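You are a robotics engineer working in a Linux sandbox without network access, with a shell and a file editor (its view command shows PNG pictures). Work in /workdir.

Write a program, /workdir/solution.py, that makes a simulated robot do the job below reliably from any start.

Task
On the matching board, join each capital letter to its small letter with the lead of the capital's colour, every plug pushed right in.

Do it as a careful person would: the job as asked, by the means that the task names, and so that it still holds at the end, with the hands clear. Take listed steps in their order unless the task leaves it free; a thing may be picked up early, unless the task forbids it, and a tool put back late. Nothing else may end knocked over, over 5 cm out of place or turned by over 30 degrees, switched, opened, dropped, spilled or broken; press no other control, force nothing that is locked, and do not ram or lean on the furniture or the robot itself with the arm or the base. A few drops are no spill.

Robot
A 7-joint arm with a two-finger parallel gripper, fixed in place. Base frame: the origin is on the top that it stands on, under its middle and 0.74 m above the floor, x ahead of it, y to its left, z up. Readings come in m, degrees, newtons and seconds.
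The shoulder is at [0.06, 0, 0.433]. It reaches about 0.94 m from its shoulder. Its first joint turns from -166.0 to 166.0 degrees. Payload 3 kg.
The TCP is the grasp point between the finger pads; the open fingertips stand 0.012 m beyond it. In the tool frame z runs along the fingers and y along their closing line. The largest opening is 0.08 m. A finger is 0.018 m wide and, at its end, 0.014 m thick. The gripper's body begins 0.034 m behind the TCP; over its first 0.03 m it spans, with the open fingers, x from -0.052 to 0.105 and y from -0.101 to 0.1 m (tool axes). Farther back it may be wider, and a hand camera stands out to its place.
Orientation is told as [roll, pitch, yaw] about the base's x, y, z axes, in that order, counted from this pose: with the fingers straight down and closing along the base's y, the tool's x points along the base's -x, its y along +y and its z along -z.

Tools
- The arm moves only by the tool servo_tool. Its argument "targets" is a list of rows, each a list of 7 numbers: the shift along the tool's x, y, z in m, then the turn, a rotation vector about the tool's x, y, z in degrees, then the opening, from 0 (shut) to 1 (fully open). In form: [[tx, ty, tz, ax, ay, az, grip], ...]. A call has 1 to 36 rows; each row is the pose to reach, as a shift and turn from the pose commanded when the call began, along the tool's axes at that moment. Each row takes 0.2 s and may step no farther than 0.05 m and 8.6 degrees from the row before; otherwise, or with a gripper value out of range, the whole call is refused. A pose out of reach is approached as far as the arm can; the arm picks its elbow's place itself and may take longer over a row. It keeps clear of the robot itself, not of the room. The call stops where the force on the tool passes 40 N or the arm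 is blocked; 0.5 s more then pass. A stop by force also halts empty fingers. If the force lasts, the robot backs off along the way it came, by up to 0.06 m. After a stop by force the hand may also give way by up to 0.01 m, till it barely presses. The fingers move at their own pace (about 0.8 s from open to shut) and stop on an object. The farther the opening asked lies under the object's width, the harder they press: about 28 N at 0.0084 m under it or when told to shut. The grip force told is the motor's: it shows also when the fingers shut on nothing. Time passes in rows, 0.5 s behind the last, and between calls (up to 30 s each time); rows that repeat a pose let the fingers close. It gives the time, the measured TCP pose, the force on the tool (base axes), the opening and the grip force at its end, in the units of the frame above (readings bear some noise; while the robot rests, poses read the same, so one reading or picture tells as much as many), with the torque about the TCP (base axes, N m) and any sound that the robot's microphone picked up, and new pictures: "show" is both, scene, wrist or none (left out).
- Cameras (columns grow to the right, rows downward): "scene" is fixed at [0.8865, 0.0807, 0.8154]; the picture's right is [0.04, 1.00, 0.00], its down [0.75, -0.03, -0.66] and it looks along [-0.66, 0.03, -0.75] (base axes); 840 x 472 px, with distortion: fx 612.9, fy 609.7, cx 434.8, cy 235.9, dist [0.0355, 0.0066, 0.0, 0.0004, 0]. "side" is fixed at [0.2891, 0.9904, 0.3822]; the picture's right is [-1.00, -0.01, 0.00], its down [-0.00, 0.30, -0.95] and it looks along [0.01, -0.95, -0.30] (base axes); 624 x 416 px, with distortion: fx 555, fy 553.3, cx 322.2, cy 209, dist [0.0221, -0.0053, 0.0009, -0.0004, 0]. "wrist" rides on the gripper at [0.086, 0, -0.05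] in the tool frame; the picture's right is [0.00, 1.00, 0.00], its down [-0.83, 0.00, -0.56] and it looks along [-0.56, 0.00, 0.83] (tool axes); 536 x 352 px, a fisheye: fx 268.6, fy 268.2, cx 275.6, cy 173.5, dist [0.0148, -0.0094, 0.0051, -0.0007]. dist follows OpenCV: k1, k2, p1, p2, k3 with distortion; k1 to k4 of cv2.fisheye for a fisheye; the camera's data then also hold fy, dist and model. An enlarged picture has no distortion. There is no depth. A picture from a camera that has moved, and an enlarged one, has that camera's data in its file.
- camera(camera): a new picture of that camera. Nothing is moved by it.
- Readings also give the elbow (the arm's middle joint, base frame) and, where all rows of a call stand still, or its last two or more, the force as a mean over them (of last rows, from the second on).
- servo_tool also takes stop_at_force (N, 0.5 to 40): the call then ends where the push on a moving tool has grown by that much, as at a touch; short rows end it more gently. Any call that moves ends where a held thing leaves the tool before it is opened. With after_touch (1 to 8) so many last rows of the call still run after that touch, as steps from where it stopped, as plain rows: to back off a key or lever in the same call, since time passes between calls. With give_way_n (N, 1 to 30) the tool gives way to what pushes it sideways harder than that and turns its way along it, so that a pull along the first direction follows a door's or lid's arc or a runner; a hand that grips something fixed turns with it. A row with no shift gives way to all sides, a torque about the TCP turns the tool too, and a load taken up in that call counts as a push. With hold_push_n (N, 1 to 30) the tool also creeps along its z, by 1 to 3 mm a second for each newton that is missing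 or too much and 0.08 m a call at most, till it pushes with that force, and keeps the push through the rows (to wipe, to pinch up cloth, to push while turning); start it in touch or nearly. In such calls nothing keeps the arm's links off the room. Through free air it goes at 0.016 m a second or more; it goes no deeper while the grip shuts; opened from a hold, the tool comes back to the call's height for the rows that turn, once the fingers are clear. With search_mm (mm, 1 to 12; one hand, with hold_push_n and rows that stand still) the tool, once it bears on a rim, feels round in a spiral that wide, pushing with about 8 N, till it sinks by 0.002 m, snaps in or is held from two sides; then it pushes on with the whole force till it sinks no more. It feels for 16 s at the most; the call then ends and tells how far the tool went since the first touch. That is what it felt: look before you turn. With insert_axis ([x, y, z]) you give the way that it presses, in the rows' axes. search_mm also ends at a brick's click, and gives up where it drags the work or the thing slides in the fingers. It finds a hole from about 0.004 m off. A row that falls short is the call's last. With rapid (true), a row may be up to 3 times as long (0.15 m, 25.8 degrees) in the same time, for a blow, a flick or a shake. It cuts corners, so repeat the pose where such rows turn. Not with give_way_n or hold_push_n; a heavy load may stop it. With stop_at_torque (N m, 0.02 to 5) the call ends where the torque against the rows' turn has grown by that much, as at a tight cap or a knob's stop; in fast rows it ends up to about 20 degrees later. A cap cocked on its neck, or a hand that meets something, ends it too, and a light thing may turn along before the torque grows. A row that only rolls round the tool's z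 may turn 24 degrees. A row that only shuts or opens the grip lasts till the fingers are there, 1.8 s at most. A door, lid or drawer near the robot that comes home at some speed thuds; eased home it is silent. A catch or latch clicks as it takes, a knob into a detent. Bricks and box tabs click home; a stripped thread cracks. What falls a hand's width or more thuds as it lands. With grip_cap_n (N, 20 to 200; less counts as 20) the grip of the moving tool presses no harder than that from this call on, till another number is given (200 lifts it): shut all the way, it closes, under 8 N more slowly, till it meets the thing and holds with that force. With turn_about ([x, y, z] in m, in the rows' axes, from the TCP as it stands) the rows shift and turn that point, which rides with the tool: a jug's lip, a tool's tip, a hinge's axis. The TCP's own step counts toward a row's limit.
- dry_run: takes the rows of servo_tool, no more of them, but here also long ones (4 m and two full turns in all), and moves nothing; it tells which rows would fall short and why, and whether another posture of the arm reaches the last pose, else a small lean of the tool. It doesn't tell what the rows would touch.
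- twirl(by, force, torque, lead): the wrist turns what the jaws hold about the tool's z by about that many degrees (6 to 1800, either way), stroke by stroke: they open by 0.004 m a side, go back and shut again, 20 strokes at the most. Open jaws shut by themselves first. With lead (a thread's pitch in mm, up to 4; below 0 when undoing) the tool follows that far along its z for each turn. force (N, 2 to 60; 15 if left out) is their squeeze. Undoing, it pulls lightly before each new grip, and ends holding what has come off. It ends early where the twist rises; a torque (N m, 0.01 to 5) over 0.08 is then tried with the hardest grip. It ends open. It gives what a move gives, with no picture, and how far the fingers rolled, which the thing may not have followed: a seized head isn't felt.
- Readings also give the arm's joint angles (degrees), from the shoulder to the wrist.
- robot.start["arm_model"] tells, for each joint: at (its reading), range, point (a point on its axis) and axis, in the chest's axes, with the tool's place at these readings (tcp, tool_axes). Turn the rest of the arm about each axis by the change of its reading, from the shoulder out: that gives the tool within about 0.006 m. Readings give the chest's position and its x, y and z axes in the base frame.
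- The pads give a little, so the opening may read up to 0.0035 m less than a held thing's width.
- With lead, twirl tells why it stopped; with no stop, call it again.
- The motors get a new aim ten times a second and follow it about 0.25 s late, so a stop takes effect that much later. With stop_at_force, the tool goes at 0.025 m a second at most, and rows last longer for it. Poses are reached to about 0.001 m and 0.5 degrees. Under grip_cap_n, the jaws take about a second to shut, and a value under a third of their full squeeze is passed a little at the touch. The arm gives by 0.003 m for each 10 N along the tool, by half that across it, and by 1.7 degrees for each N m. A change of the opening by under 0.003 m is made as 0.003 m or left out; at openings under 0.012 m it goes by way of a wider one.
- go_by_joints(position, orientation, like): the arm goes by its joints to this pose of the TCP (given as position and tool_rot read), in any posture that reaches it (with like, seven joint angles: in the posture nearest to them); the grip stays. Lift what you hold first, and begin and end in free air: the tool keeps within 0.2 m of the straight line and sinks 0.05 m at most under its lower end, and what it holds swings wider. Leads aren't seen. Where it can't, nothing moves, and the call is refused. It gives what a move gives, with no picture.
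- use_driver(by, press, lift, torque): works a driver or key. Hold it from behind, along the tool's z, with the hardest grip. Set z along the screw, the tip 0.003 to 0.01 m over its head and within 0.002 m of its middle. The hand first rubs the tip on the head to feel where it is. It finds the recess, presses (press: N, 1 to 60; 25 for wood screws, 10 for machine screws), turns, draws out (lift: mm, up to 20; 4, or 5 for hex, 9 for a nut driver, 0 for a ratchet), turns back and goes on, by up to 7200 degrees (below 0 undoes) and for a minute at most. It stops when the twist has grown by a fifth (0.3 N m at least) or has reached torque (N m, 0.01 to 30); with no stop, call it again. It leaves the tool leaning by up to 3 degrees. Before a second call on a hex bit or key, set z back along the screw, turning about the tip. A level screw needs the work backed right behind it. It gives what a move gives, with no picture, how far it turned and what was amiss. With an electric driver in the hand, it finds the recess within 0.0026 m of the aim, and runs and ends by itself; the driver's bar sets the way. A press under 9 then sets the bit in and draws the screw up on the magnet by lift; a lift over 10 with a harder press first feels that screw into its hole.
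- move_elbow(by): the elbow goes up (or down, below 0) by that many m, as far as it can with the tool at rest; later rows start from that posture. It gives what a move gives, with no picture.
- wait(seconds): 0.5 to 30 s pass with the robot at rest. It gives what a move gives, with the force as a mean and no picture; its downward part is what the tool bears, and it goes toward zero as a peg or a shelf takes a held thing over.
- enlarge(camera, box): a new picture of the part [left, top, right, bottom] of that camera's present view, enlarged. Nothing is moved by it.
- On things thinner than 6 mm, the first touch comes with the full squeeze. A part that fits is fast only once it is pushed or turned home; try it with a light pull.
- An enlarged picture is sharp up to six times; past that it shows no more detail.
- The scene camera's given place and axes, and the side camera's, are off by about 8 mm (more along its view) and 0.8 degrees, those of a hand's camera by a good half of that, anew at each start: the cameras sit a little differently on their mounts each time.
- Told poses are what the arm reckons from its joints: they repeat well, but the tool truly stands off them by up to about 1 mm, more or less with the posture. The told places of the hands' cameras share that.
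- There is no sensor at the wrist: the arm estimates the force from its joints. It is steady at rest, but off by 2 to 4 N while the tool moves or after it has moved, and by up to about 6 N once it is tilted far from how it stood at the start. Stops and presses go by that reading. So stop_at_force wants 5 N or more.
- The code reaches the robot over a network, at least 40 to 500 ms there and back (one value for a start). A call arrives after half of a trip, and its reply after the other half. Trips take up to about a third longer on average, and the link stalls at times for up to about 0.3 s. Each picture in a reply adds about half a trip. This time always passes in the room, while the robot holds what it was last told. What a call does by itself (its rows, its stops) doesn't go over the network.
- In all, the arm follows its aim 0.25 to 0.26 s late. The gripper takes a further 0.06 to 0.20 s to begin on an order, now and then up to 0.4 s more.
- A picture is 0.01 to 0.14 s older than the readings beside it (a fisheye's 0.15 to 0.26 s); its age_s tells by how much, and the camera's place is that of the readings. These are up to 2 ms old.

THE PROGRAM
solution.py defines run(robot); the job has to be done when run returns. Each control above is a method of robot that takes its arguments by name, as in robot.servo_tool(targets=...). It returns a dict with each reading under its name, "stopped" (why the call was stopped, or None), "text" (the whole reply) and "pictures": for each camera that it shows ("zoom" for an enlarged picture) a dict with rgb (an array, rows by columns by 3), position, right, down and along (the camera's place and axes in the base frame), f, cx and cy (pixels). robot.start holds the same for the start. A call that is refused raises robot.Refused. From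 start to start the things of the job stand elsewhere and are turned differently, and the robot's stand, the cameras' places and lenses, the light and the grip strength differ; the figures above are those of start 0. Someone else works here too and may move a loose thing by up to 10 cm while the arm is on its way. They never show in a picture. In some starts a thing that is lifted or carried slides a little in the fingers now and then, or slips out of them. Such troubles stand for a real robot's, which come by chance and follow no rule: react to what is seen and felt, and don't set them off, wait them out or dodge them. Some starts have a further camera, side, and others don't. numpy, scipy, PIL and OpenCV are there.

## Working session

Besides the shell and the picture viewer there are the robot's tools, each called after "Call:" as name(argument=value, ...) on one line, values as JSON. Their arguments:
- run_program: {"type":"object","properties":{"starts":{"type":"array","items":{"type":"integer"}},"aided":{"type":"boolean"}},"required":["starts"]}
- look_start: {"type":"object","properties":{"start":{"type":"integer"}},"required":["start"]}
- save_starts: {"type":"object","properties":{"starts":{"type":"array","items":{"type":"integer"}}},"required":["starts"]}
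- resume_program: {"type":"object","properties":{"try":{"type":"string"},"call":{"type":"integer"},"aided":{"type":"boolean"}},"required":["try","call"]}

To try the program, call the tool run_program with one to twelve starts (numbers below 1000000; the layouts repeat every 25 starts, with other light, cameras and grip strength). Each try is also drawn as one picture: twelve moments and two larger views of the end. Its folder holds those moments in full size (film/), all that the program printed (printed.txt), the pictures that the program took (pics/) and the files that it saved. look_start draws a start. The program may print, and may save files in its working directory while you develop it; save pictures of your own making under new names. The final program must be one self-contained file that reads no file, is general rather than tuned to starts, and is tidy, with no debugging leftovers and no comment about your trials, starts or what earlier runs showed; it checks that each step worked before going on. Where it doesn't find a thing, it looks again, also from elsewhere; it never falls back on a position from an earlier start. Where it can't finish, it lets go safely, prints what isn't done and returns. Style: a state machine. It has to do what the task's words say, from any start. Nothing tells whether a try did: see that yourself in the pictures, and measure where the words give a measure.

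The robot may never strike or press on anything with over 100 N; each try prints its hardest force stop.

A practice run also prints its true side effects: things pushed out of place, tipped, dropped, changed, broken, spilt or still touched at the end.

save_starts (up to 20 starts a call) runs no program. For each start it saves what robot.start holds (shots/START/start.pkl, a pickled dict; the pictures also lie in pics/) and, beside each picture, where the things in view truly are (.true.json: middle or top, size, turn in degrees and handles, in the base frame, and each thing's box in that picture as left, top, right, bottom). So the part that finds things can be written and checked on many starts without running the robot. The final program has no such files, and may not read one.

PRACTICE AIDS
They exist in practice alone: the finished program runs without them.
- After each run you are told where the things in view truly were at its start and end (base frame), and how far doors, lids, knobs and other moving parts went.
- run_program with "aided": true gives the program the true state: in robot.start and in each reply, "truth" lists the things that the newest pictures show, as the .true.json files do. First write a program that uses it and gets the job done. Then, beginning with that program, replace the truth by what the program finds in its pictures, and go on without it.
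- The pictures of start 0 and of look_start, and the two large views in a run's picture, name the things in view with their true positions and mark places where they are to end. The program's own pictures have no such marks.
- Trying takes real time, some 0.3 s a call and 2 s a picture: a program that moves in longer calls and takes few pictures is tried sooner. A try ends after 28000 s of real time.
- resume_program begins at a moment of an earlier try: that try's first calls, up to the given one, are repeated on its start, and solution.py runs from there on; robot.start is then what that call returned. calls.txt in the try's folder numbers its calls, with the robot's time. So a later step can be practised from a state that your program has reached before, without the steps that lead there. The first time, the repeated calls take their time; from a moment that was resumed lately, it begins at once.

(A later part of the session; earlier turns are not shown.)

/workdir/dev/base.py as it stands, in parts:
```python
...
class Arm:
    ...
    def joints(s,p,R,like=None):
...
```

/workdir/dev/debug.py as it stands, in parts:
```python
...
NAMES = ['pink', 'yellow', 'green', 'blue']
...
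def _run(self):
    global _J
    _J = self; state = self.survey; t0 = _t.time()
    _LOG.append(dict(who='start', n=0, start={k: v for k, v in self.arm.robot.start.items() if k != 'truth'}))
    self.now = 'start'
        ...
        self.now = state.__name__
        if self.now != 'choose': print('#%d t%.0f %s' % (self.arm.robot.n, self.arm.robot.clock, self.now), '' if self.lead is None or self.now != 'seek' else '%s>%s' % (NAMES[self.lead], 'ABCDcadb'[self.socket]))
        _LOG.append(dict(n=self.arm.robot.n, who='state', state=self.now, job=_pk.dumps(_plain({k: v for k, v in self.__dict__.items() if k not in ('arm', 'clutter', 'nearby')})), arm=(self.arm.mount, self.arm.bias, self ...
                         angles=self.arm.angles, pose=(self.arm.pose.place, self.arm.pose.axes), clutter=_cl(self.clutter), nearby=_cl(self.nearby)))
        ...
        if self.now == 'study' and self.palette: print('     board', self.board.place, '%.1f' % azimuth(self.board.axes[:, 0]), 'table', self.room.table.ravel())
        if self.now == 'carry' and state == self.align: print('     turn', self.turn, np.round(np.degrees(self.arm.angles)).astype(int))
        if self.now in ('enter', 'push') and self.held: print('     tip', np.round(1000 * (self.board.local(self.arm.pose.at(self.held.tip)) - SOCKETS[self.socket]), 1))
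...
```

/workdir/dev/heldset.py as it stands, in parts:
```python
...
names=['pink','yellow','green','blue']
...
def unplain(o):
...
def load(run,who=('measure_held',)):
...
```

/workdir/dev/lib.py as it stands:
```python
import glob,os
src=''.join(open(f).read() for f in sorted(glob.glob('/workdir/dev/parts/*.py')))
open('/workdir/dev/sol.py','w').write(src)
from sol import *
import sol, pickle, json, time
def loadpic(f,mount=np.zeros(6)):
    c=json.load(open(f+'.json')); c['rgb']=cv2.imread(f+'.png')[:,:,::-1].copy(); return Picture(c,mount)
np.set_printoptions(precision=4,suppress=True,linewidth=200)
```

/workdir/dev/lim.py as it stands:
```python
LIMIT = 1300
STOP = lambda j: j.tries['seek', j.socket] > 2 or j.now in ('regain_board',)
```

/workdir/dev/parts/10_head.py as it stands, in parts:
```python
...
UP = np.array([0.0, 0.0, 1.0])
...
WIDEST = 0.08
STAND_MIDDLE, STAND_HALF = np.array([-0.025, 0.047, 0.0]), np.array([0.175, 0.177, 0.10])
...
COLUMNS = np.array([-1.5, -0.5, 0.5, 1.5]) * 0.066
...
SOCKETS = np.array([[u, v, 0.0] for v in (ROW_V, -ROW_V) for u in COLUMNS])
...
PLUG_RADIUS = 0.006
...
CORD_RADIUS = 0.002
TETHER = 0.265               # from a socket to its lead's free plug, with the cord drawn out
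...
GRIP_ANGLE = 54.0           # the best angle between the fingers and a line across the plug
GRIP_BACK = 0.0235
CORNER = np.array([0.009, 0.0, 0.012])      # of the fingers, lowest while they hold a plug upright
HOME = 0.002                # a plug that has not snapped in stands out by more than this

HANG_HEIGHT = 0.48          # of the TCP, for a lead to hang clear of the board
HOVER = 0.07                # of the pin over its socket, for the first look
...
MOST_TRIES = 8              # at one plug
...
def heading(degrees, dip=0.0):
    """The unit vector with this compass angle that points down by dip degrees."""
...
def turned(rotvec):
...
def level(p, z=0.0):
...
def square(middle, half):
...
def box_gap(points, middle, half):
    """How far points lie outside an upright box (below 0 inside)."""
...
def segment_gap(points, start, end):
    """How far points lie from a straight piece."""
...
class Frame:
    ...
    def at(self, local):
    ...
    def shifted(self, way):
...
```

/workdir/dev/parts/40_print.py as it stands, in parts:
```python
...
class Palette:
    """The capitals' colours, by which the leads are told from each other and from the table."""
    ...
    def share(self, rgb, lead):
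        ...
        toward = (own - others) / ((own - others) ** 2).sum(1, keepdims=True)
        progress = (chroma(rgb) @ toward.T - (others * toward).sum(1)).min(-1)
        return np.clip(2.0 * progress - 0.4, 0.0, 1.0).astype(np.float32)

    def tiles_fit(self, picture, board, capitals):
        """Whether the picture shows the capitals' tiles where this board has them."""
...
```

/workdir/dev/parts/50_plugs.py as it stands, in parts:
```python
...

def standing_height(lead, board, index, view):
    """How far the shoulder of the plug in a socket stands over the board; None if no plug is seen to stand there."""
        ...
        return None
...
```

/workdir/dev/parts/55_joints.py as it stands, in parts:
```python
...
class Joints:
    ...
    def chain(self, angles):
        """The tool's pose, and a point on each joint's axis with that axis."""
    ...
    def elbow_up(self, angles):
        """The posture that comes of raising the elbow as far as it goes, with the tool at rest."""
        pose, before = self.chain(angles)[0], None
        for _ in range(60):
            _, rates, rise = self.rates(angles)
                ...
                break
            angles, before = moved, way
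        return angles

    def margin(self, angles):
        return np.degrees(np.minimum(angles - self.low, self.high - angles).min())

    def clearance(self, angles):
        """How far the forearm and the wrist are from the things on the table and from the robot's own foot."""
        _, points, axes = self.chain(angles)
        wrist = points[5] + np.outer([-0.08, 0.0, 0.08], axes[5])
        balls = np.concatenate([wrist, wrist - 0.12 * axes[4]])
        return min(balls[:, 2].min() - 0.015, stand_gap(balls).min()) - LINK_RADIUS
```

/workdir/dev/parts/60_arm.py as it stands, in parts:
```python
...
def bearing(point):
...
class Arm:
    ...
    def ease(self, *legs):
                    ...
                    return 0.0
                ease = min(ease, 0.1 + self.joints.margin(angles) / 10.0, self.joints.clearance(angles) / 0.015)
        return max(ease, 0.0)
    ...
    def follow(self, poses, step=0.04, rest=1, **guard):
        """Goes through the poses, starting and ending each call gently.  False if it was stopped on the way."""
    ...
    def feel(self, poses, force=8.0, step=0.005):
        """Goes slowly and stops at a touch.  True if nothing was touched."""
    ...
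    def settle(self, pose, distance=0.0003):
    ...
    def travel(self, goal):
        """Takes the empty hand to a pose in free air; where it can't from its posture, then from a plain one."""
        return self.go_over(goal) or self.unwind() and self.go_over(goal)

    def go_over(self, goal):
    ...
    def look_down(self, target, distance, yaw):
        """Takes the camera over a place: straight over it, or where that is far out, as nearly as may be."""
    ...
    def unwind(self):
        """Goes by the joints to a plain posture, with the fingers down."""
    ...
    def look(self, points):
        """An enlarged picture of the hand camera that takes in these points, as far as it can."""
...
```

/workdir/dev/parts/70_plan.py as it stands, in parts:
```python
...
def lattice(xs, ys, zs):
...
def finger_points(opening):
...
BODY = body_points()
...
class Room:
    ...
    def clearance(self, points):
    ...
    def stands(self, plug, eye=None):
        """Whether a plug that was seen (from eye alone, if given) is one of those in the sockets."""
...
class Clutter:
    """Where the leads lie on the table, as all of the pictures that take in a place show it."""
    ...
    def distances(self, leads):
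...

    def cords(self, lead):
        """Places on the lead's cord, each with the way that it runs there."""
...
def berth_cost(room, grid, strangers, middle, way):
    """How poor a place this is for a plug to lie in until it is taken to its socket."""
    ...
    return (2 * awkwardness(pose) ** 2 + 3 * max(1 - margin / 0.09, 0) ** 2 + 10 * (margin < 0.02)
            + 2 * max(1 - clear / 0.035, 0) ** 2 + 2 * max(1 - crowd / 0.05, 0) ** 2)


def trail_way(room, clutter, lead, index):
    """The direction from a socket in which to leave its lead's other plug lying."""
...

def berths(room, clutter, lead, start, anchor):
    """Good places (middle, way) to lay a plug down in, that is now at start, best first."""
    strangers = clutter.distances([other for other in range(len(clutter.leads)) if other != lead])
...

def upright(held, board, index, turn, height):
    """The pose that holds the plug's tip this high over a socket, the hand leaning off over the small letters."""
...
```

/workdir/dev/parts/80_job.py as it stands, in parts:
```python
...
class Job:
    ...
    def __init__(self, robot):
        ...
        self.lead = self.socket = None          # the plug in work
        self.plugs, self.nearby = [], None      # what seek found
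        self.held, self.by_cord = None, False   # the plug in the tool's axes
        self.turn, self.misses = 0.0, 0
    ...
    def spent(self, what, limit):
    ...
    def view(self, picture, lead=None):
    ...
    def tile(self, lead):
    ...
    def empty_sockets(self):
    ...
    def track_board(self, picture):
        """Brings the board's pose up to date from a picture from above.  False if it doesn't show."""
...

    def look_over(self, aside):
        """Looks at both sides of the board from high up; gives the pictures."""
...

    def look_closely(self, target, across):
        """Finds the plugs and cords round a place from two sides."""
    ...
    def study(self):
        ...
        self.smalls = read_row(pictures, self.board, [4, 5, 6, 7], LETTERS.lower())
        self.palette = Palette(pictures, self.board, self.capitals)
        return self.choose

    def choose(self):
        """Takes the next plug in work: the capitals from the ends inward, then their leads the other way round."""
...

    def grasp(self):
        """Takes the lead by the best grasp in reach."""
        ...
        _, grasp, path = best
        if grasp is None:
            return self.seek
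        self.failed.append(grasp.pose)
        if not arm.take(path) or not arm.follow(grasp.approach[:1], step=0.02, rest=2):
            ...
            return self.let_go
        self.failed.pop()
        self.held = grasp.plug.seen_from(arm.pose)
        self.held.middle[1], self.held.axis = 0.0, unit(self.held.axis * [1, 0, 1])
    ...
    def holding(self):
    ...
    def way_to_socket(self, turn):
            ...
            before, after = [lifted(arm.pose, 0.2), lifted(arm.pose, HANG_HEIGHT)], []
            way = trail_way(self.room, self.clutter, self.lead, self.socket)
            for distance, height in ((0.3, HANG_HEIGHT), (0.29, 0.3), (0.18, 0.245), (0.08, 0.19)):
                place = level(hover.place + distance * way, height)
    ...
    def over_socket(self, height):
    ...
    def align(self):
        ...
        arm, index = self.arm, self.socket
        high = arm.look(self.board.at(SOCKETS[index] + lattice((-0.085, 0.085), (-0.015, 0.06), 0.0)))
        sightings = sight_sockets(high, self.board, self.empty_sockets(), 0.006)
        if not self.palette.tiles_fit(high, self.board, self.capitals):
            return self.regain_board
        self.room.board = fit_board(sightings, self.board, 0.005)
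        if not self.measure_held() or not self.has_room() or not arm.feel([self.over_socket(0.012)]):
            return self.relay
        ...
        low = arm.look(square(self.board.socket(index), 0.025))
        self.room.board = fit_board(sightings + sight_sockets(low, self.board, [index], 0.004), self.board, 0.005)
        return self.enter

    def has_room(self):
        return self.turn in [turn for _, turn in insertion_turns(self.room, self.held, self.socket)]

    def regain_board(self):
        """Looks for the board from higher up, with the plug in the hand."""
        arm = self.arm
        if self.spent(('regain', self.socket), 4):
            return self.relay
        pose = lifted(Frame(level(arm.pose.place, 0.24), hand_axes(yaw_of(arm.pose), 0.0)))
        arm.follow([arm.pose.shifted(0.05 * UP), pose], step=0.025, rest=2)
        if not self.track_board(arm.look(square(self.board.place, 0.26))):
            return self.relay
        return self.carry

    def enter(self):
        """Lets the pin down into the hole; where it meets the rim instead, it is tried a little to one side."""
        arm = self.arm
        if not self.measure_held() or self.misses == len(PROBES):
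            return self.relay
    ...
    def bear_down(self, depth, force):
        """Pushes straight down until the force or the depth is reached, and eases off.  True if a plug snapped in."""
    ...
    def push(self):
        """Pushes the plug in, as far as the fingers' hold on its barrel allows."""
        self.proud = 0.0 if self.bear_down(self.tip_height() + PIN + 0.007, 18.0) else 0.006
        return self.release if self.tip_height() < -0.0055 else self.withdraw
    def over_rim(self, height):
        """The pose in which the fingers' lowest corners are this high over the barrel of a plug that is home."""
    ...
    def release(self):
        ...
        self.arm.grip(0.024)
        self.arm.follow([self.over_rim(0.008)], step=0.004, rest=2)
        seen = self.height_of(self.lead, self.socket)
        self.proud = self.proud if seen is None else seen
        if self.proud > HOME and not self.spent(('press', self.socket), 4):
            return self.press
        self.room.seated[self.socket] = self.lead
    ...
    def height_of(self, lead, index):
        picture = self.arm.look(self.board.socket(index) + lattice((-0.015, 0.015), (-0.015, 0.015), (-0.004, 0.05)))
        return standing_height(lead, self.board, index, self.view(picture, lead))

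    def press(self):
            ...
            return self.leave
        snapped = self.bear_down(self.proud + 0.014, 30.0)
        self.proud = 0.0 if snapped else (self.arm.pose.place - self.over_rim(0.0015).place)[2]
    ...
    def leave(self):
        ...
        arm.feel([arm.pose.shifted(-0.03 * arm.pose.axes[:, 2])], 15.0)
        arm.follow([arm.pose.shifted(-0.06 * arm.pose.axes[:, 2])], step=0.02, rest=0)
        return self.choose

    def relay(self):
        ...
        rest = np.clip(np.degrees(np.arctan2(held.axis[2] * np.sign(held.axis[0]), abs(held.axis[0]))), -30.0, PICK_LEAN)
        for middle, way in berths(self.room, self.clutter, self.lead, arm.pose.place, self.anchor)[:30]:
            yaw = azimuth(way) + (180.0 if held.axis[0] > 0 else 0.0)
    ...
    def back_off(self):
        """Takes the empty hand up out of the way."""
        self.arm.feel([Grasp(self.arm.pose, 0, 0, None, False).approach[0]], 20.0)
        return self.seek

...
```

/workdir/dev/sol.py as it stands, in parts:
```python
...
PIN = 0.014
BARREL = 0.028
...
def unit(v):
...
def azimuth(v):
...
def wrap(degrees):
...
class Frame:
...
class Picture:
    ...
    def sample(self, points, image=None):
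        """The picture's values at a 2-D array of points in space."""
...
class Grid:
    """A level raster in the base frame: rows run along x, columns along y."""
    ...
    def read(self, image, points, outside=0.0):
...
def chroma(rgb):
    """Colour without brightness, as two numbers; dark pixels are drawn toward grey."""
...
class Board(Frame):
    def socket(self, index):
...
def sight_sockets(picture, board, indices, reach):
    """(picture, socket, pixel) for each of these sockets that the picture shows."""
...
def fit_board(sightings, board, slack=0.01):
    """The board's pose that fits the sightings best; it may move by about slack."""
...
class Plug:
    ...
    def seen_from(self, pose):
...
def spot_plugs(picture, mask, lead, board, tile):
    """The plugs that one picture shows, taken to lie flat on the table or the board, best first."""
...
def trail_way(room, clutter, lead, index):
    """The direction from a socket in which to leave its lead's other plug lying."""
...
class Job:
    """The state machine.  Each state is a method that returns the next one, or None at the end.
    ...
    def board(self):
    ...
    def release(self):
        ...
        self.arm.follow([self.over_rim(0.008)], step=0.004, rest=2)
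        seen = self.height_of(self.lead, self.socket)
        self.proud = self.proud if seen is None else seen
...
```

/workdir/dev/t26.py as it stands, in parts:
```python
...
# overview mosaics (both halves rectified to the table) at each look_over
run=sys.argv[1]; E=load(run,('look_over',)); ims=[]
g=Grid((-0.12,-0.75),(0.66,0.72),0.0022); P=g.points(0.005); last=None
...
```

View /workdir/v/a.jpg

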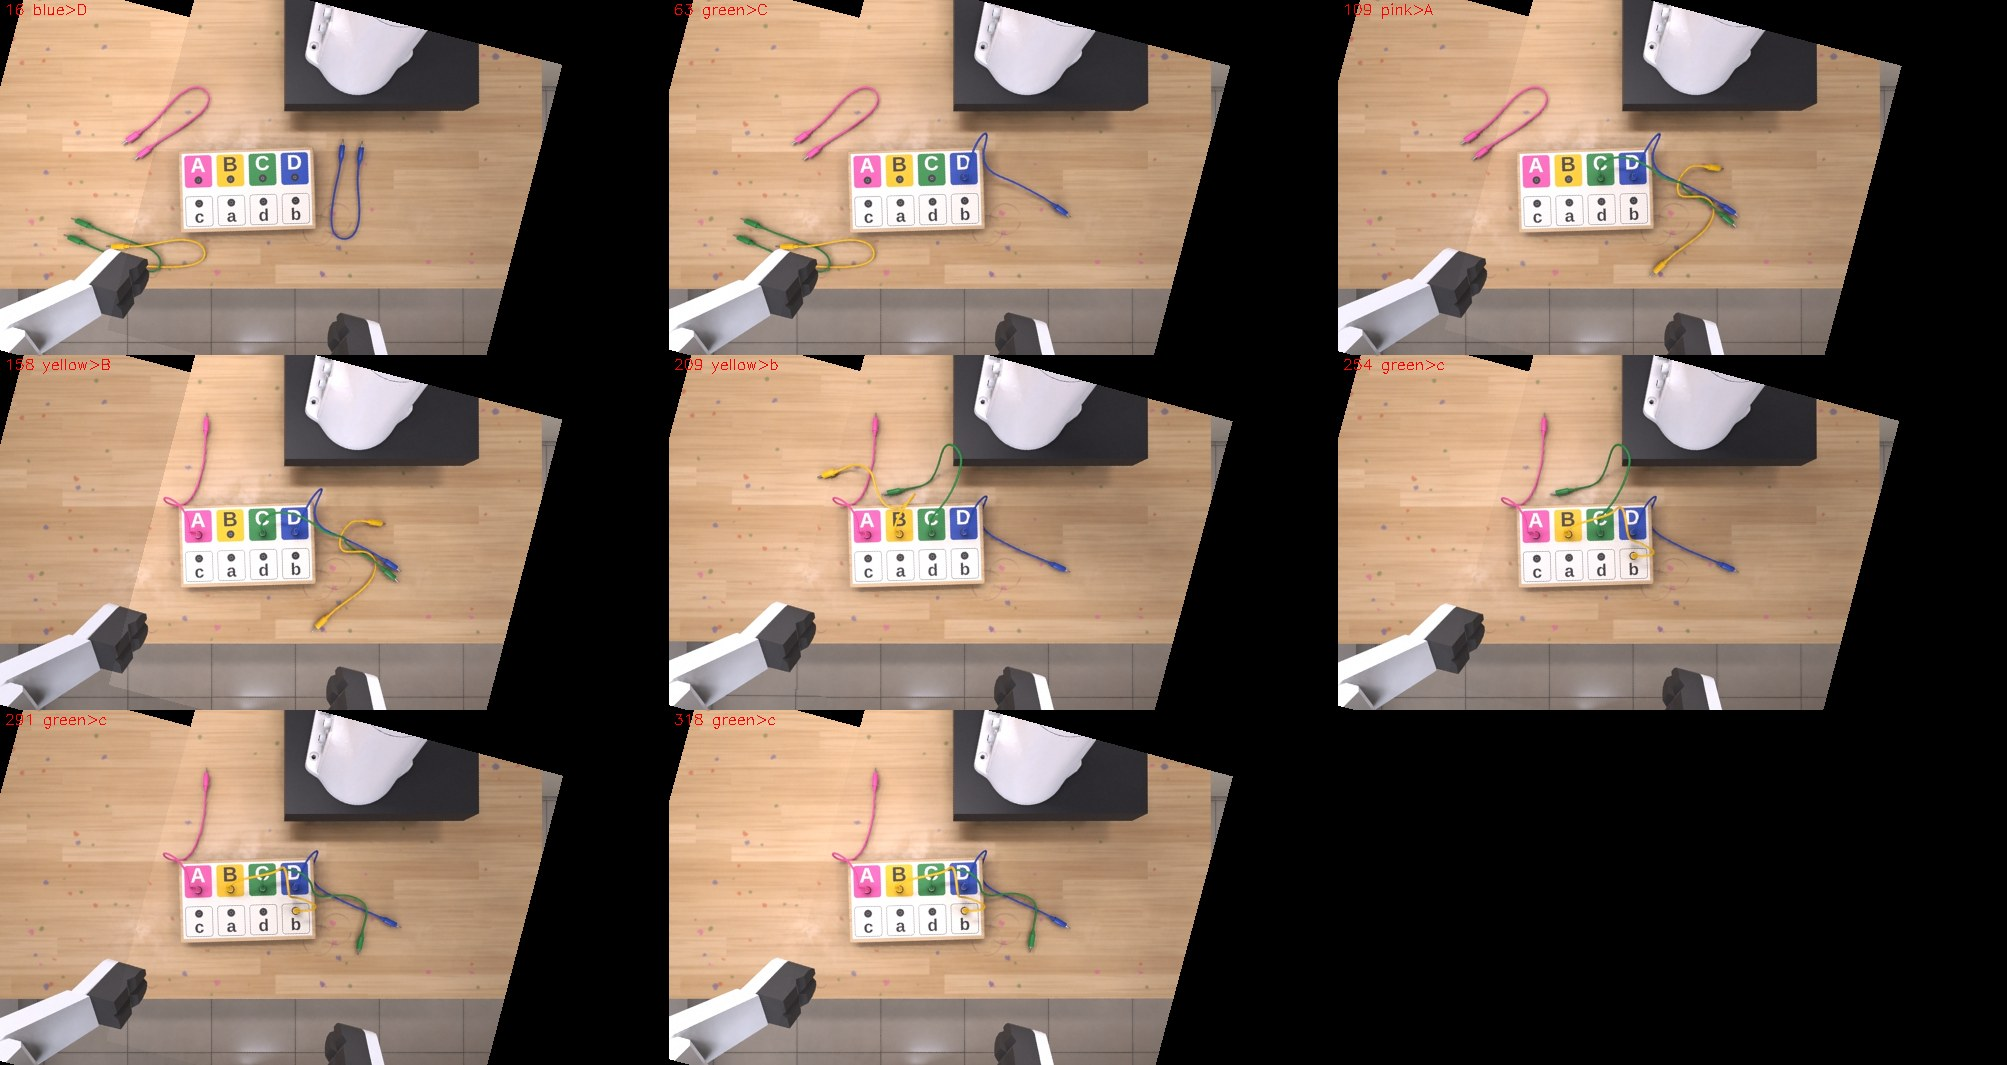

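```bash
cd /workdir/dev && cat >> heldset.py <<'EOF'
def uncl(d):
    if not d: return None
    c = object.__new__(Clutter); low, step, shape = d['grid']
    c.grid = Grid(low, low + (np.array(shape) - 0.5) * step, step)
    c.leads = [np.unpackbits(m)[:shape[0] * shape[1]].reshape(shape).astype(bool) for m in d['leads']]; c.plugs = unplain(d['plugs'])
    return c
class FakeRobot:
    def __init__(s,start): s.start=start
def states(run):
    L=pickle.load(open('/workdir/runs/%s/log.pkl'%run,'rb'))
    start=next(e['start'] for e in L if e['who']=='start')
    for k,e in enumerate(L):
        if e['who']!='state': continue
        j=Job(FakeRobot(start)); j.__dict__.update(unplain(pickle.loads(e['job'])))
        j.arm.mount,j.arm.bias,j.arm.opening=e['arm']; j.arm.angles=e['angles']; j.arm.pose=Frame(*e['pose'])
        j.clutter,j.nearby=uncl(e['clutter']),uncl(e['nearby'])
        if j.nearby: j.plugs=[p for p in j.nearby.plugs if p.lead==j.lead]
        yield e,j,L[k+1:]
EOF
cat > t27.py <<'EOF'
from heldset import *
import sys
for run in sys.argv[1:]:
    for e,j,rest in states(run):
        if e['state']=='carry' and j.anchor is None:
            way=trail_way(j.room,j.clutter,j.lead,j.socket); s=j.board.socket(j.socket)
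            nxt=next((x for x in rest if x['who']=='height_of'),None); 
            T=[]
            for x in rest[rest.index(nxt):][:12] if nxt else []:
                T+=[t for t in x.get('truth') or [] if t['name']==names[j.lead]+' plug' and t['centre'][2]<0.045]
            if T:
                t=T[-1]; d=np.array(t['centre'])-s
                print(run,e['n'],names[j.lead],'planned %.0f'%azimuth(way),'got %.0f dist %.3f'%(azimuth(d),np.linalg.norm(d[:2])),'plug az %.0f'%wrap(t['yaw']-90),t['centre'])
EOF
python3 t27.py 021_start1 021_start6 021_start9
```

```text
021_start1 40 blue planned 140 got 135 dist 0.256 plug az 115 [0.086, 0.474, 0.007]
021_start1 84 green planned 140 got 140 dist 0.244 plug az 121 [0.078, 0.383, 0.006]
021_start1 131 pink planned -84 got -84 dist 0.207 plug az -67 [0.285, -0.112, 0.006]
021_start1 177 yellow planned -72 got -72 dist 0.251 plug az 121 [0.343, -0.078, 0.031]
021_start6 37 blue planned 72 got 73 dist 0.229 plug az -122 [0.341, 0.112, 0.007]
021_start6 83 green planned 64 got 73 dist 0.292 plug az -130 [0.361, 0.107, 0.006]
021_start6 131 pink planned 172 got 178 dist 0.250 plug az -3 [0.029, -0.297, 0.006]
021_start6 182 yellow planned -136 got -129 dist 0.208 plug az -49 [0.145, -0.399, 0.031]
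021_start9 40 blue planned 64 got 64 dist 0.178 plug az 41 [0.356, 0.011, 0.006]
021_start9 86 green planned -160 got -155 dist 0.261 plug az -147 [0.032, -0.325, 0.006]
021_start9 139 pink planned -168 got -163 dist 0.259 plug az -158 [-0.003, -0.418, 0.006]
021_start9 183 yellow planned -136 got -131 dist 0.276 plug az 48 [0.075, -0.487, 0.031]
```

```bash
cd /workdir && python3 - <<'EOF'
p='dev/parts/50_plugs.py'; s=open(p).read()
a=s.index("def standing_height(")
s=s[:a]+'''def standing_height(board, index, view):
    """How far the shoulder of the plug in a socket stands over the board; None if no plug is seen to stand there.

    It is told by where the barrel ends and its sleeve begins, as the foot may stand on a tile of its own colour.
    """
    picture, mask = view
    up, foot = board.axes[:, 2], board.socket(index)
    across = unit(np.cross(up, picture.place - foot))
    step, sight = 0.00025, unit(picture.place - foot - BARREL * up)
    heights, offsets = np.arange(0.008, 0.06, step), np.arange(-32, 33) * step
    strip = picture.sample(foot + heights[:, None, None] * up + offsets[:, None] * across, mask)
    past = heights[:, None] - BARREL - 0.0025 * abs(sight @ up) / np.linalg.norm(np.cross(sight, up))
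    best = 0.0, None
    for height, offset in product(np.arange(-0.002, PIN, step), np.arange(-6, 7) * step):
        over, out = past - height, np.abs(offsets - offset)
        flank, below, above = (out > 0.0043) & (out < 0.0055), (over < 0) & (over > -0.007), (over > 0) & (over < 0.007)
        score = min(strip[below & flank].mean(), strip[above & (out < 0.002)].mean()) - strip[above & flank].mean()
        best = max(best, (score, height), key=lambda entry: entry[0])
    return best[1] if best[0] > 0.3 else None
'''
open(p,'w').write(s)
EOF
cd dev; cat > t23.py <<'EOF'
from heldset import *
import sys
for run in sys.argv[1:]:
    out=[]
    for e in load(run,('height_of',)):
        j=e['job']; pic=e['picture']; b=Board(*e['board']); t0=time.time()
        h=standing_height(b,e['socket'],(pic,j['palette'].mask(pic,e['lead'])))
        T=[t for t in e['truth'] or [] if t['name']==names[e['lead']]+' plug' and np.linalg.norm(t['centre']-b.socket(e['socket']))<0.03]
        out.append('%s/%s'%(h if h is None else round(h*1000,1), T and round(T[0]['centre'][2]*1000-52)))
    print(run,*out, '%.2fs'%(time.time()-t0))
EOF
python3 t23.py 021_start1 021_start6 021_start9
```

```text
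021_start1 0.0/0 -0.2/0 -0.5/0 4.0/0 -0.8/0 -0.2/0 -0.2/0 4.8/5 4.2/5 0.0/0 0.09s
021_start6 -0.2/0 -0.5/0 -0.2/0 -0.5/0 1.5/0 0.09s
021_start9 -0.2/0 0.0/0 -0.2/0 -0.5/0 -0.2/0 1.0/0 -0.2/0 -0.5/0 0.09s
```

```bash
cd /workdir/dev; cat > t28.py <<'EOF'
from heldset import *
ims=[]
for run,k in (('021_start1',3),('021_start6',4),('021_start9',5)):
    e=load(run,('height_of',))[k]; pic=e['picture']; m=e['job']['palette'].mask(pic,e['lead'])
    print(e['job']['palette'].colours,e['job']['palette'].wood,[pic.rgb[200,x].tolist() for x in (230,250,268,290,305)])
    ims.append(np.vstack([pic.rgb[:400],np.dstack([m[:400]*255]*3)]))
cv2.imwrite('../v/a.jpg',np.hstack(ims)[:,:,::-1].astype(np.uint8))
EOF
python3 t28.py
```

```text
[[ 0.2988  0.0323]
 [ 0.1241  0.428 ]
 [-0.2765  0.1127]
 [-0.0748 -0.3481]] [0.0992 0.1629] [[255.0, 236.0, 86.0], [255.0, 255.0, 120.0], [255.0, 255.0, 120.0], [255.0, 236.0, 87.0], [255.0, 195.0, 28.0]]
[[ 0.2567 -0.0159]
 [ 0.1018  0.3968]
 [-0.2788  0.0781]
 [-0.0792 -0.3871]] [0.0742 0.1179] [[171.0, 126.0, 17.0], [178.0, 132.0, 27.0], [185.0, 139.0, 29.0], [190.0, 143.0, 33.0], [234.0, 195.0, 168.0]]
[[ 0.2902  0.0216]
 [ 0.1232  0.4502]
 [-0.3068  0.1142]
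 [-0.0906 -0.3712]] [0.089  0.1544] [[226.0, 88.0, 144.0], [70.0, 144.0, 65.0], [53.0, 148.0, 64.0], [49.0, 142.0, 60.0], [46.0, 131.0, 54.0]]
```

View /workdir/v/a.jpg

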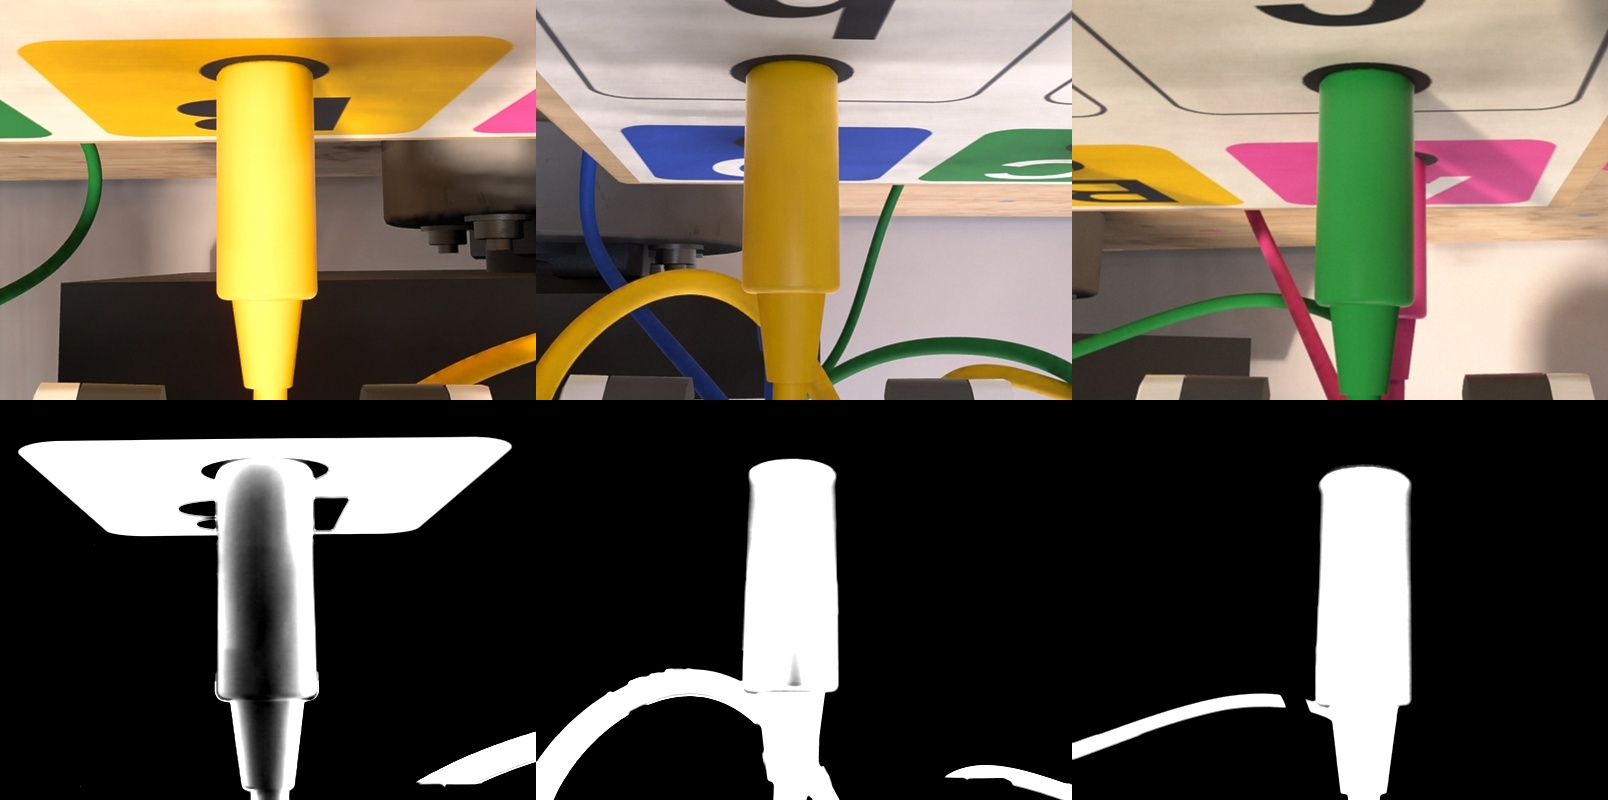

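```bash
cd /workdir && python3 - <<'EOF'
p='dev/parts/40_print.py'; s=open(p).read()
s=s.replace("""        progress = (chroma(rgb) @ toward.T - (others * toward).sum(1)).min(-1)
""","""        glare = np.clip((rgb.sum(-1) - rgb.max(-1) - rgb.min(-1) - 225.0) / 30.0, 0.0, 1.0)     # bleaches a colour
        progress = ((1.0 + 0.6 * glare[..., None]) * chroma(rgb) @ toward.T - (others * toward).sum(1)).min(-1)
""")
open(p,'w').write(s)

p='dev/parts/10_head.py'; s=open(p).read()
s=s.replace("HANG_HEIGHT = 0.48 ","HANG_HEIGHT = 0.52 ")
s=s.replace("GRIP_BACK = 0.0235\n","LEAST_ANGLES = (44.5, 36.0)     # the least that leaves the hand room, at the capitals and at the small letters\nGRIP_BACK = 0.0235\n")
open(p,'w').write(s)

p='dev/parts/55_joints.py'; s=open(p).read()
s=s.replace('''        """The posture that comes of raising the elbow as far as it goes, with the tool at rest."""
        pose, before = self.chain(angles)[0], None
''','''        """The posture that comes of raising the elbow as far as it goes; the same one if that would twist the arm."""
        first, pose, before = angles, self.chain(angles)[0], None
''')
s=s.replace('''            angles, before = moved, way
        return angles
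''','''            angles, before = moved, way
        return first if self.twist(angles) > max(self.twist(first), 45.0) else angles

    @staticmethod
    def twist(angles):
        """How far the upper arm is turned about itself."""
        return abs(np.degrees(angles[2]))

    def comfort(self, angles):
        """1 for a posture far from all that makes the arm fall short, down to 0."""
        return min(0.1 + self.margin(angles) / 10.0, self.clearance(angles) / 0.015,
                   (175.0 - self.twist(angles)) / 105.0, 0.3 + abs(np.degrees(angles[5])) / 25.0, 1.0)
''')
open(p,'w').write(s)

p='dev/parts/60_arm.py'; s=open(p).read()
s=s.replace("ease = min(ease, 0.1 + self.joints.margin(angles) / 10.0, self.joints.clearance(angles) / 0.015)","ease = min(ease, self.joints.comfort(angles))")
s=s.replace('''        return self.go_over(goal) or self.unwind() and self.go_over(goal)
''','''        return self.joints.twist(self.angles) < 70.0 and self.go_over(goal) or self.unwind() and self.go_over(goal)
''')
open(p,'w').write(s)

p='dev/parts/70_plan.py'; s=open(p).read()
s=s.replace('''    def cords(self, lead):''','''    def lies_under(self, lead, other):
        """Whether the other lead's cord hides a piece of this one's, rather than the other way round."""
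        disc = cv2.getStructuringElement(cv2.MORPH_ELLIPSE, (15, 15))
        hidden = [(self.leads[upper] & ~self.leads[lower]
                   & (cv2.morphologyEx(self.leads[lower].astype(np.uint8), cv2.MORPH_CLOSE, disc) > 0)).sum()
                  for lower, upper in ((lead, other), (other, lead))]
        return hidden[0] > hidden[1] + 1

    def cords(self, lead):''')
s=s.replace("2 * max(1 - crowd / 0.05, 0) ** 2)","2.5 * max(1 - crowd / 0.08, 0) ** 2)")
a=s.index("def trail_way("); b=s.index("def berths(")
s=s[:a]+'''def best_trail(room, clutter, lead, index):
    """The cost of the best direction from a socket in which to leave its lead's other plug lying, and that direction."""
    strangers = clutter.distances([other for other in range(len(clutter.leads)) if other != lead])
    socket = room.board.socket(index)
    empty = np.array([room.board.socket(k) for k in range(len(SOCKETS)) if k != index and k not in room.seated])

    def cost(way):
        cord = socket + np.outer(np.linspace(0.12, TETHER, 8), way)
        crossed = np.mean(clutter.grid.read(strangers, cord, 0.1) < 0.015)
        covered = (segment_gap(empty, socket, cord[-1]) < 0.025).sum()
        cramped = max(1 - box_gap(cord, STAND_MIDDLE, STAND_HALF).min() / 0.04, 0)
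        return berth_cost(room, clutter.grid, strangers, cord[-1], way) + 2 * crossed + 0.7 * covered + 2 * cramped

    return min(((cost(way), way) for way in map(heading, range(0, 360, 4))), key=lambda entry: entry[0])


'''+s[b:]
s=s.replace('''    """Good places (middle, way) to lay a plug down in, that is now at start, best first."""''','''    """Good places (middle, way) to lay a plug down in, best first; its cord will trail toward the anchor, or start."""''')
a=s.index("def upright(")
s=s[:a]+'''def straightened(held, index):
    """The plug as its socket has to pivot it in the fingers, if it is held too flat for the hand to have room."""
    angle = np.degrees(np.arctan2(held.axis[2], held.axis[0]))
    lack = np.clip(LEAST_ANGLES[index // len(COLUMNS)] - angle, 0.0, 9.0)
    axis = turned([0.0, -np.radians(lack), 0.0]) @ held.axis
    return Plug(held.lead, held.at(GRIP_BACK) + (GRIP_BACK - BARREL / 2) * axis, axis)


def upright(held, board, index, turn, height):
    """The pose that holds the plug's tip this high over a socket, the hand leaning off over the small letters."""
    axis = straightened(held, index).axis
    behind = unit(np.cross(axis, np.cross([0.0, 0.0, -1.0], axis)))
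    down, back = -board.axes[:, 2], board.axes @ heading(turn - 90.0)
    axes = np.column_stack([down, back, np.cross(down, back)]) @ np.array([axis, behind, np.cross(axis, behind)])
    return Frame(board.socket(index) - height * down - axes @ held.tip, axes)


def insertion_turns(room, held, index):
    """The ways (cost, turn) that the hand has room to lean in while it pushes this plug home, best first."""
    found = []
    for turn in (0, -5, 5, -10, 10, -20, 20, -30, 30, -45, 45):
        home = upright(straightened(held, index), room.board, index, turn, -PIN)
        hand = home.at(np.concatenate([BODY, finger_points(0.026)]))
        clear = min(room.clearance(hand), hand[:, 2].min() - 0.004)
        if clear > 0.001:
            found.append((abs(turn) / 50 + max(1 - clear / 0.005, 0), turn))
    return sorted(found)


def cord_on_socket(board, index, views):
    """Where a cord lies on a socket's disc, as all these (picture, masks) views show it, and the way off the disc."""
    spots = lattice(*[np.arange(-0.0075, 0.0076, 0.0005)] * 2, CORD_RADIUS)
    spots = spots[np.linalg.norm(spots[:, :2], axis=1) < 0.0072]
    points = board.at(SOCKETS[index] + spots)[None]
    shares = np.min([[picture.sample(points, mask)[0] for mask in masks] for picture, masks in views], axis=0)
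    covered = spots[shares.max(0) > 0.5] * [1, 1, 0]
    if len(covered) < 20:
        return None
    middle = covered.mean(0)
    across = middle if np.linalg.norm(middle) > 0.003 else level(np.linalg.eigh(np.cov(covered[:, :2].T))[1][:, 0])
    return board.axes @ middle, board.axes @ unit(across if across @ middle >= 0 else -across)
'''
open(p,'w').write(s)

p='dev/parts/80_job.py'; s=open(p).read()
a=s.index("    def look_over(self, aside):"); b=s.index("    def look_closely(")
s=s[:a]+s[b:]
s=s.replace('''        self.palette = Palette(pictures, self.board, self.capitals)
        return self.choose
''','''        self.palette = Palette(pictures, self.board, self.capitals)
        return self.overlook
''')
a=s.index("    def choose(self):"); b=s.index("    def grasp(self):")
s=s[:a]+'''    def overlook(self):
        """Looks at the board and both sides of it from high up; after a look in vain, from elsewhere."""
        if self.in_vain > 12:
            return self.finish
        aside = (0.0, -0.2, 0.2)[self.in_vain % 3]
        middle = np.array([max(self.board.place[0], 0.3) + 0.03, self.board.place[1] * 0.8 + aside, 0.0])
        self.arm.opening = 0.014
        self.arm.look_down(middle, 0.52, bearing(middle) / 2)
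        self.overview = [self.arm.look(square(level(self.board.place) + [0.02, side * 0.19, 0.0], 0.35)) for side in (-1, 1)]
        if not any(map(self.track_board, self.overview)) and not self.track_board(self.arm.look(square(middle, 0.5))):
            self.in_vain += 1
            return self.overlook
        self.clutter = Clutter(self.overview, self.palette, self.board, Grid(*self.room.table, 0.0015))
        return self.choose

    def choose(self):
        """Takes the next plug in work: the capitals first, and a lead that lies on top before one that lies under it."""
        seated = self.room.seated
        capitals = [(self.capitals.index(index), index) for index in (3, 2, 0, 1) if index not in seated]
        smalls = [(lead, self.smalls[lead]) for lead in reversed(seated.values()) if self.smalls[lead] not in seated]
        for waiting in (capitals, smalls):
            waiting = [(lead, index) for lead, index in waiting if self.tries['seek', index] < MOST_TRIES]
            costs = [0.25 * rank + 0.5 * max(self.tries['seek', index] - 1, 0)
                     + 3.0 * any(self.clutter.lies_under(lead, other) for other, _ in waiting if other != lead)
                     + (best_trail(self.room, self.clutter, lead, index)[0] if index in self.capitals else 0.0)
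                     for rank, (lead, index) in enumerate(waiting)]
            if waiting:
                self.lead, self.socket = waiting[np.argmin(costs)]
                return self.seek
        return self.inspect

    def seek(self):
        """Finds the lead's loose plugs, or failing that its cord."""
        self.tries['seek', self.socket] += 1
        self.arm.opening = WIDEST
        spots = [plug for picture in self.overview
                 for plug in spot_plugs(*self.view(picture), self.lead, self.board, self.tile(self.lead))
                 if not self.room.stands(plug, picture.place)]
        visited = []
        for place, way in [(plug.middle, plug.axis) for plug in spots] + self.clutter.cords(self.lead)[::6]:
            if len(visited) == 3 or any(np.linalg.norm(place - other) < 0.08 for other in visited):
                continue
            visited.append(place)
            if self.look_closely(place - 0.02 * way, np.cross(UP, way)):
                if self.plugs or (not spots and self.nearby.cords(self.lead)):
                    self.in_vain = 0
                    return self.grasp
        self.in_vain += 1
        return self.overlook

'''+s[b:]
s=s.replace("""        if grasp is None:
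            return self.seek
        self.failed.append(grasp.pose)""","""        if grasp is None:
            return self.overlook
        self.failed.append(grasp.pose)""")
s=s.replace("""        self.failed.pop()
        self.held = grasp.plug.seen_from(arm.pose)""","""        self.far_end = next((plug.middle for plug in self.plugs if np.linalg.norm(plug.middle - grasp.plug.middle) > 0.01), arm.pose.place)
        self.held = grasp.plug.seen_from(arm.pose)""")
s=s.replace("""            way = trail_way(self.room, self.clutter, self.lead, self.socket)
""","""            _, way = best_trail(self.room, self.clutter, self.lead, self.socket)
            self.far_end = self.board.socket(self.socket) + TETHER * way
""")
s=s.replace("berths(self.room, self.clutter, self.lead, arm.pose.place, self.anchor)[:30]","berths(self.room, self.clutter, self.lead, self.far_end, self.anchor)[:30]")
s=s.replace("""        self.room.board = fit_board(sightings + sight_sockets(low, self.board, [index], 0.004), self.board, 0.005)
        return self.enter
""","""        self.room.board = fit_board(sightings + sight_sockets(low, self.board, [index], 0.004), self.board, 0.005)
        masks = [(picture, [self.palette.mask(picture, lead) for lead in range(len(self.capitals))]) for picture in (high, low)]
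        self.obstacle = cord_on_socket(self.board, index, masks)
        return self.enter if self.obstacle is None or self.spent(('sweep', index), 4) else self.sweep

    def sweep(self):
        \"\"\"Pushes a cord off the socket with the pin, as far as there is room; every second time to the other side.\"\"\"
        arm, (place, way) = self.arm, self.obstacle
        if self.tries['sweep', self.socket] % 2 == 0:
            way = -way
        hand = np.concatenate([BODY, finger_points(2 * PLUG_RADIUS)])
        start = self.over_socket(0.0006).shifted(place - 0.007 * way)
        ends = [start.shifted(length * way) for length in np.arange(0.015, 0.041, 0.005)]
        end = next((pose for pose in reversed(ends) if self.room.clearance(pose.at(hand)) > 0.002), ends[0])
        if arm.feel([start.shifted(0.011 * UP), start.shifted(0.003 * UP)]):
            arm.settle(start, 0.0004)
            arm.feel([end], 8.0, 0.003)
        arm.feel([arm.pose.shifted(0.025 * UP)], 15.0)
        arm.follow([self.over_socket(HOVER)], step=0.015, rest=2)
        return self.align if self.holding() else self.let_go
""")
s=s.replace("""        high = arm.look(self.board.at(SOCKETS[index] + lattice((-0.085, 0.085), (-0.015, 0.06), 0.0)))
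        sightings = sight_sockets(high, self.board, self.empty_sockets(), 0.006)
        if not self.palette.tiles_fit(high, self.board, self.capitals):
            return self.regain_board
""","""        high = arm.look(self.board.at(SOCKETS[index] + lattice((-0.085, 0.085), (-0.015, 0.06), 0.0)))
        if not self.palette.tiles_fit(high, self.board, self.capitals):
            return self.regain_board
        sightings = sight_sockets(high, self.board, self.empty_sockets(), 0.006)
        sightings = sightings or sight_sockets(high, self.board, self.empty_sockets(), 0.016)
""")
s=s.replace("""        \"\"\"Pushes the plug in, as far as the fingers' hold on its barrel allows.\"\"\"
""","""        \"\"\"Pushes the plug in, as far as the fingers' hold on its barrel allows; one that is aslant is first set straight.\"\"\"
        arm, straight = self.arm, straightened(self.held, self.socket)
        if np.linalg.norm(self.held.tip - straight.tip) > 0.0005:
            arm.feel([arm.pose.shifted(arm.pose.axes @ (self.held.tip - straight.tip) - 0.002 * UP)], 14.0, 0.001)
            self.held = straight
""")
s=s.replace("""        self.arm.follow([self.over_rim(0.008)], step=0.004, rest=2)
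        seen = self.height_of(self.lead, self.socket)
        self.proud = self.proud if seen is None else seen
""","""        self.arm.follow([self.over_rim(0.008)], step=0.004, rest=2)
        seen = self.height_of(self.lead, self.socket)
        if self.proud > HOME and seen is not None:
            self.proud = max(seen, 0.0)
""")
s=s.replace("return standing_height(lead, self.board, index, self.view(picture, lead))","return standing_height(self.board, index, self.view(picture, lead))")
s=s.replace("snapped = self.bear_down(self.proud + 0.014, 30.0)","snapped = self.bear_down(self.proud + 0.016, 35.0)")
s=s.replace("""        arm.follow([arm.pose.shifted(-0.06 * arm.pose.axes[:, 2])], step=0.02, rest=0)
        return self.choose""","""        arm.follow([arm.pose.shifted(-0.06 * arm.pose.axes[:, 2])], step=0.02, rest=0)
        return self.overlook""")
s=s.replace("""approach[0]], 20.0)
        return self.seek""","""approach[0]], 20.0)
        return self.overlook""")
s=s.replace("""        self.plugs, self.nearby = [], None      # what seek found
""","""        self.overview, self.in_vain = [], 0
        self.plugs, self.nearby = [], None      # what seek found
        self.far_end = self.obstacle = None
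""")
open(p,'w').write(s)

p='dev/debug.py'; s=open(p).read()
s=s.replace("if k not in ('arm', 'clutter', 'nearby')","if k not in ('arm', 'clutter', 'nearby', 'overview')")
s=s.replace("if self.now != 'choose': print(","if self.now not in ('choose', 'overlook'): print(")
s=s.replace("        if self.now == 'carry' and","        if self.now == 'choose':\n            u = [NAMES[a][0] + '<' + NAMES[b][0] for a in range(4) for b in range(4) if a != b and self.clutter.lies_under(a, b)]\n            if u: print('     under', *u)\n        if self.now == 'align' and self.obstacle is not None: print('     cord at', *[np.round(v @ self.board.axes, 4)[:2] for v in self.obstacle])\n        if self.now == 'carry' and")
open(p,'w').write(s)
EOF
cd dev; sed -i "s/('look_over',)/('look_over','overlook')/; s/tag='%d %s>%s'.*/tag=str(e['n'])/" t26.py; ./mk.sh lim.py; python3 t23.py 021_start1 021_start6 021_start9
cat > t29.py <<'EOF'
from heldset import *
import sys
for run in sys.argv[1:]:
    E=load(run,('align',)); out=[]
    for hi,lo in zip(E,E[1:]):
        if lo['n']-hi['n']>6: continue
        pal=lo['job']['palette']; b=Board(*lo['board'])
        r=cord_on_socket(b,lo['socket'],[(e['picture'],[pal.mask(e['picture'],k) for k in range(4)]) for e in (hi,lo)])
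        out.append('%d:%s'%(lo['n'],r and [np.round(v@b.axes,4)[:2] for v in r]))
    print(run,*out)
    for e,j,_ in states(run):
        if e['state']=='grasp': print(e['n'],[names[a][0]+'<'+names[b][0] for a in range(4) for b in range(4) if a!=b and j.clutter.lies_under(a,b)],end=' ')
    print()
EOF
python3 t29.py 021_start1 021_start6 021_start9
```

```text
021_start1 0.0/0 -0.2/0 -0.5/0 -0.5/0 -0.8/0 -0.2/0 -0.2/0 4.8/5 4.2/5 0.0/0 0.12s
021_start6 -0.2/0 -0.5/0 -0.2/0 -0.5/0 1.5/0 0.12s
021_start9 -0.2/0 0.0/0 -0.2/0 -0.5/0 -0.2/0 1.0/0 -0.2/0 -0.5/0 0.09s
021_start1 50:[array([-0.    ,  0.0048]), array([-0.0102,  0.9999])] 94:[array([-0.0001,  0.0048]), array([-0.0206,  0.9998])] 141:[array([-0.0003,  0.0044]), array([-0.0637,  0.998 ])] 186:[array([0.    , 0.0045]), array([0., 1.])] 229:None 276:None 321:None 367:[array([ 0.0025, -0.0017]), array([ 0.8325, -0.554 ])]
23 [] 70 [] 116 [] 163 [] 205 [] 249 [] 295 [] 342 [] 
021_start6 48:[array([0.0011, 0.0031]), array([0.33 , 0.944])] 94:[array([-0.   ,  0.005]), array([-0.0038,  1.    ])] 143:[array([0.0001, 0.0045]), array([0.0121, 0.9999])] 193:[array([0.0008, 0.0049]), array([0.1687, 0.9857])] 239:None
22 ['y<g'] 69 ['y<g'] 115 ['y<g'] 164 ['y<g'] 215 [] 260 [] 297 ['b<g'] 
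021_start9 50:[array([0.0002, 0.0043]), array([0.0505, 0.9987])] 97:[array([-0.    ,  0.0048]), array([-0.0102,  0.9999])] 149:[array([0.    , 0.0043]), array([0., 1.])] 192:[array([0.    , 0.0045]), array([0.0076, 1.    ])] 245:None 292:None 335:None 383:None
24 [] 72 [] 125 [] 169 [] 220 [] 267 [] 312 [] 357 [] 
```

```bash
cd /workdir/dev; cat > t28.py <<'EOF'
from heldset import *
E=load('021_start6',None)
e=[e for e in E if e['who']=='look_over'][0]; e2=[e for e in E if e['who']=='look_closely' and e['lead']==2][0]
g=Grid((0.36,-0.62),(0.52,-0.28),0.0005)
ims=[x['picture'].sample(g.points(0.003)) for x in (e,e2)]
j=[j for s,j,_ in states('021_start6') if s['state']=='grasp'][0]
m=np.dstack([j.clutter.grid.read(j.clutter.leads[k].astype(np.float32),g.points(0)) for k in (1,2,3)])*255
cv2.imwrite('../v/a.jpg',np.hstack(ims+[m])[:,:,::-1].astype(np.uint8))
EOF
python3 t28.py
```

```text
(no output)
```

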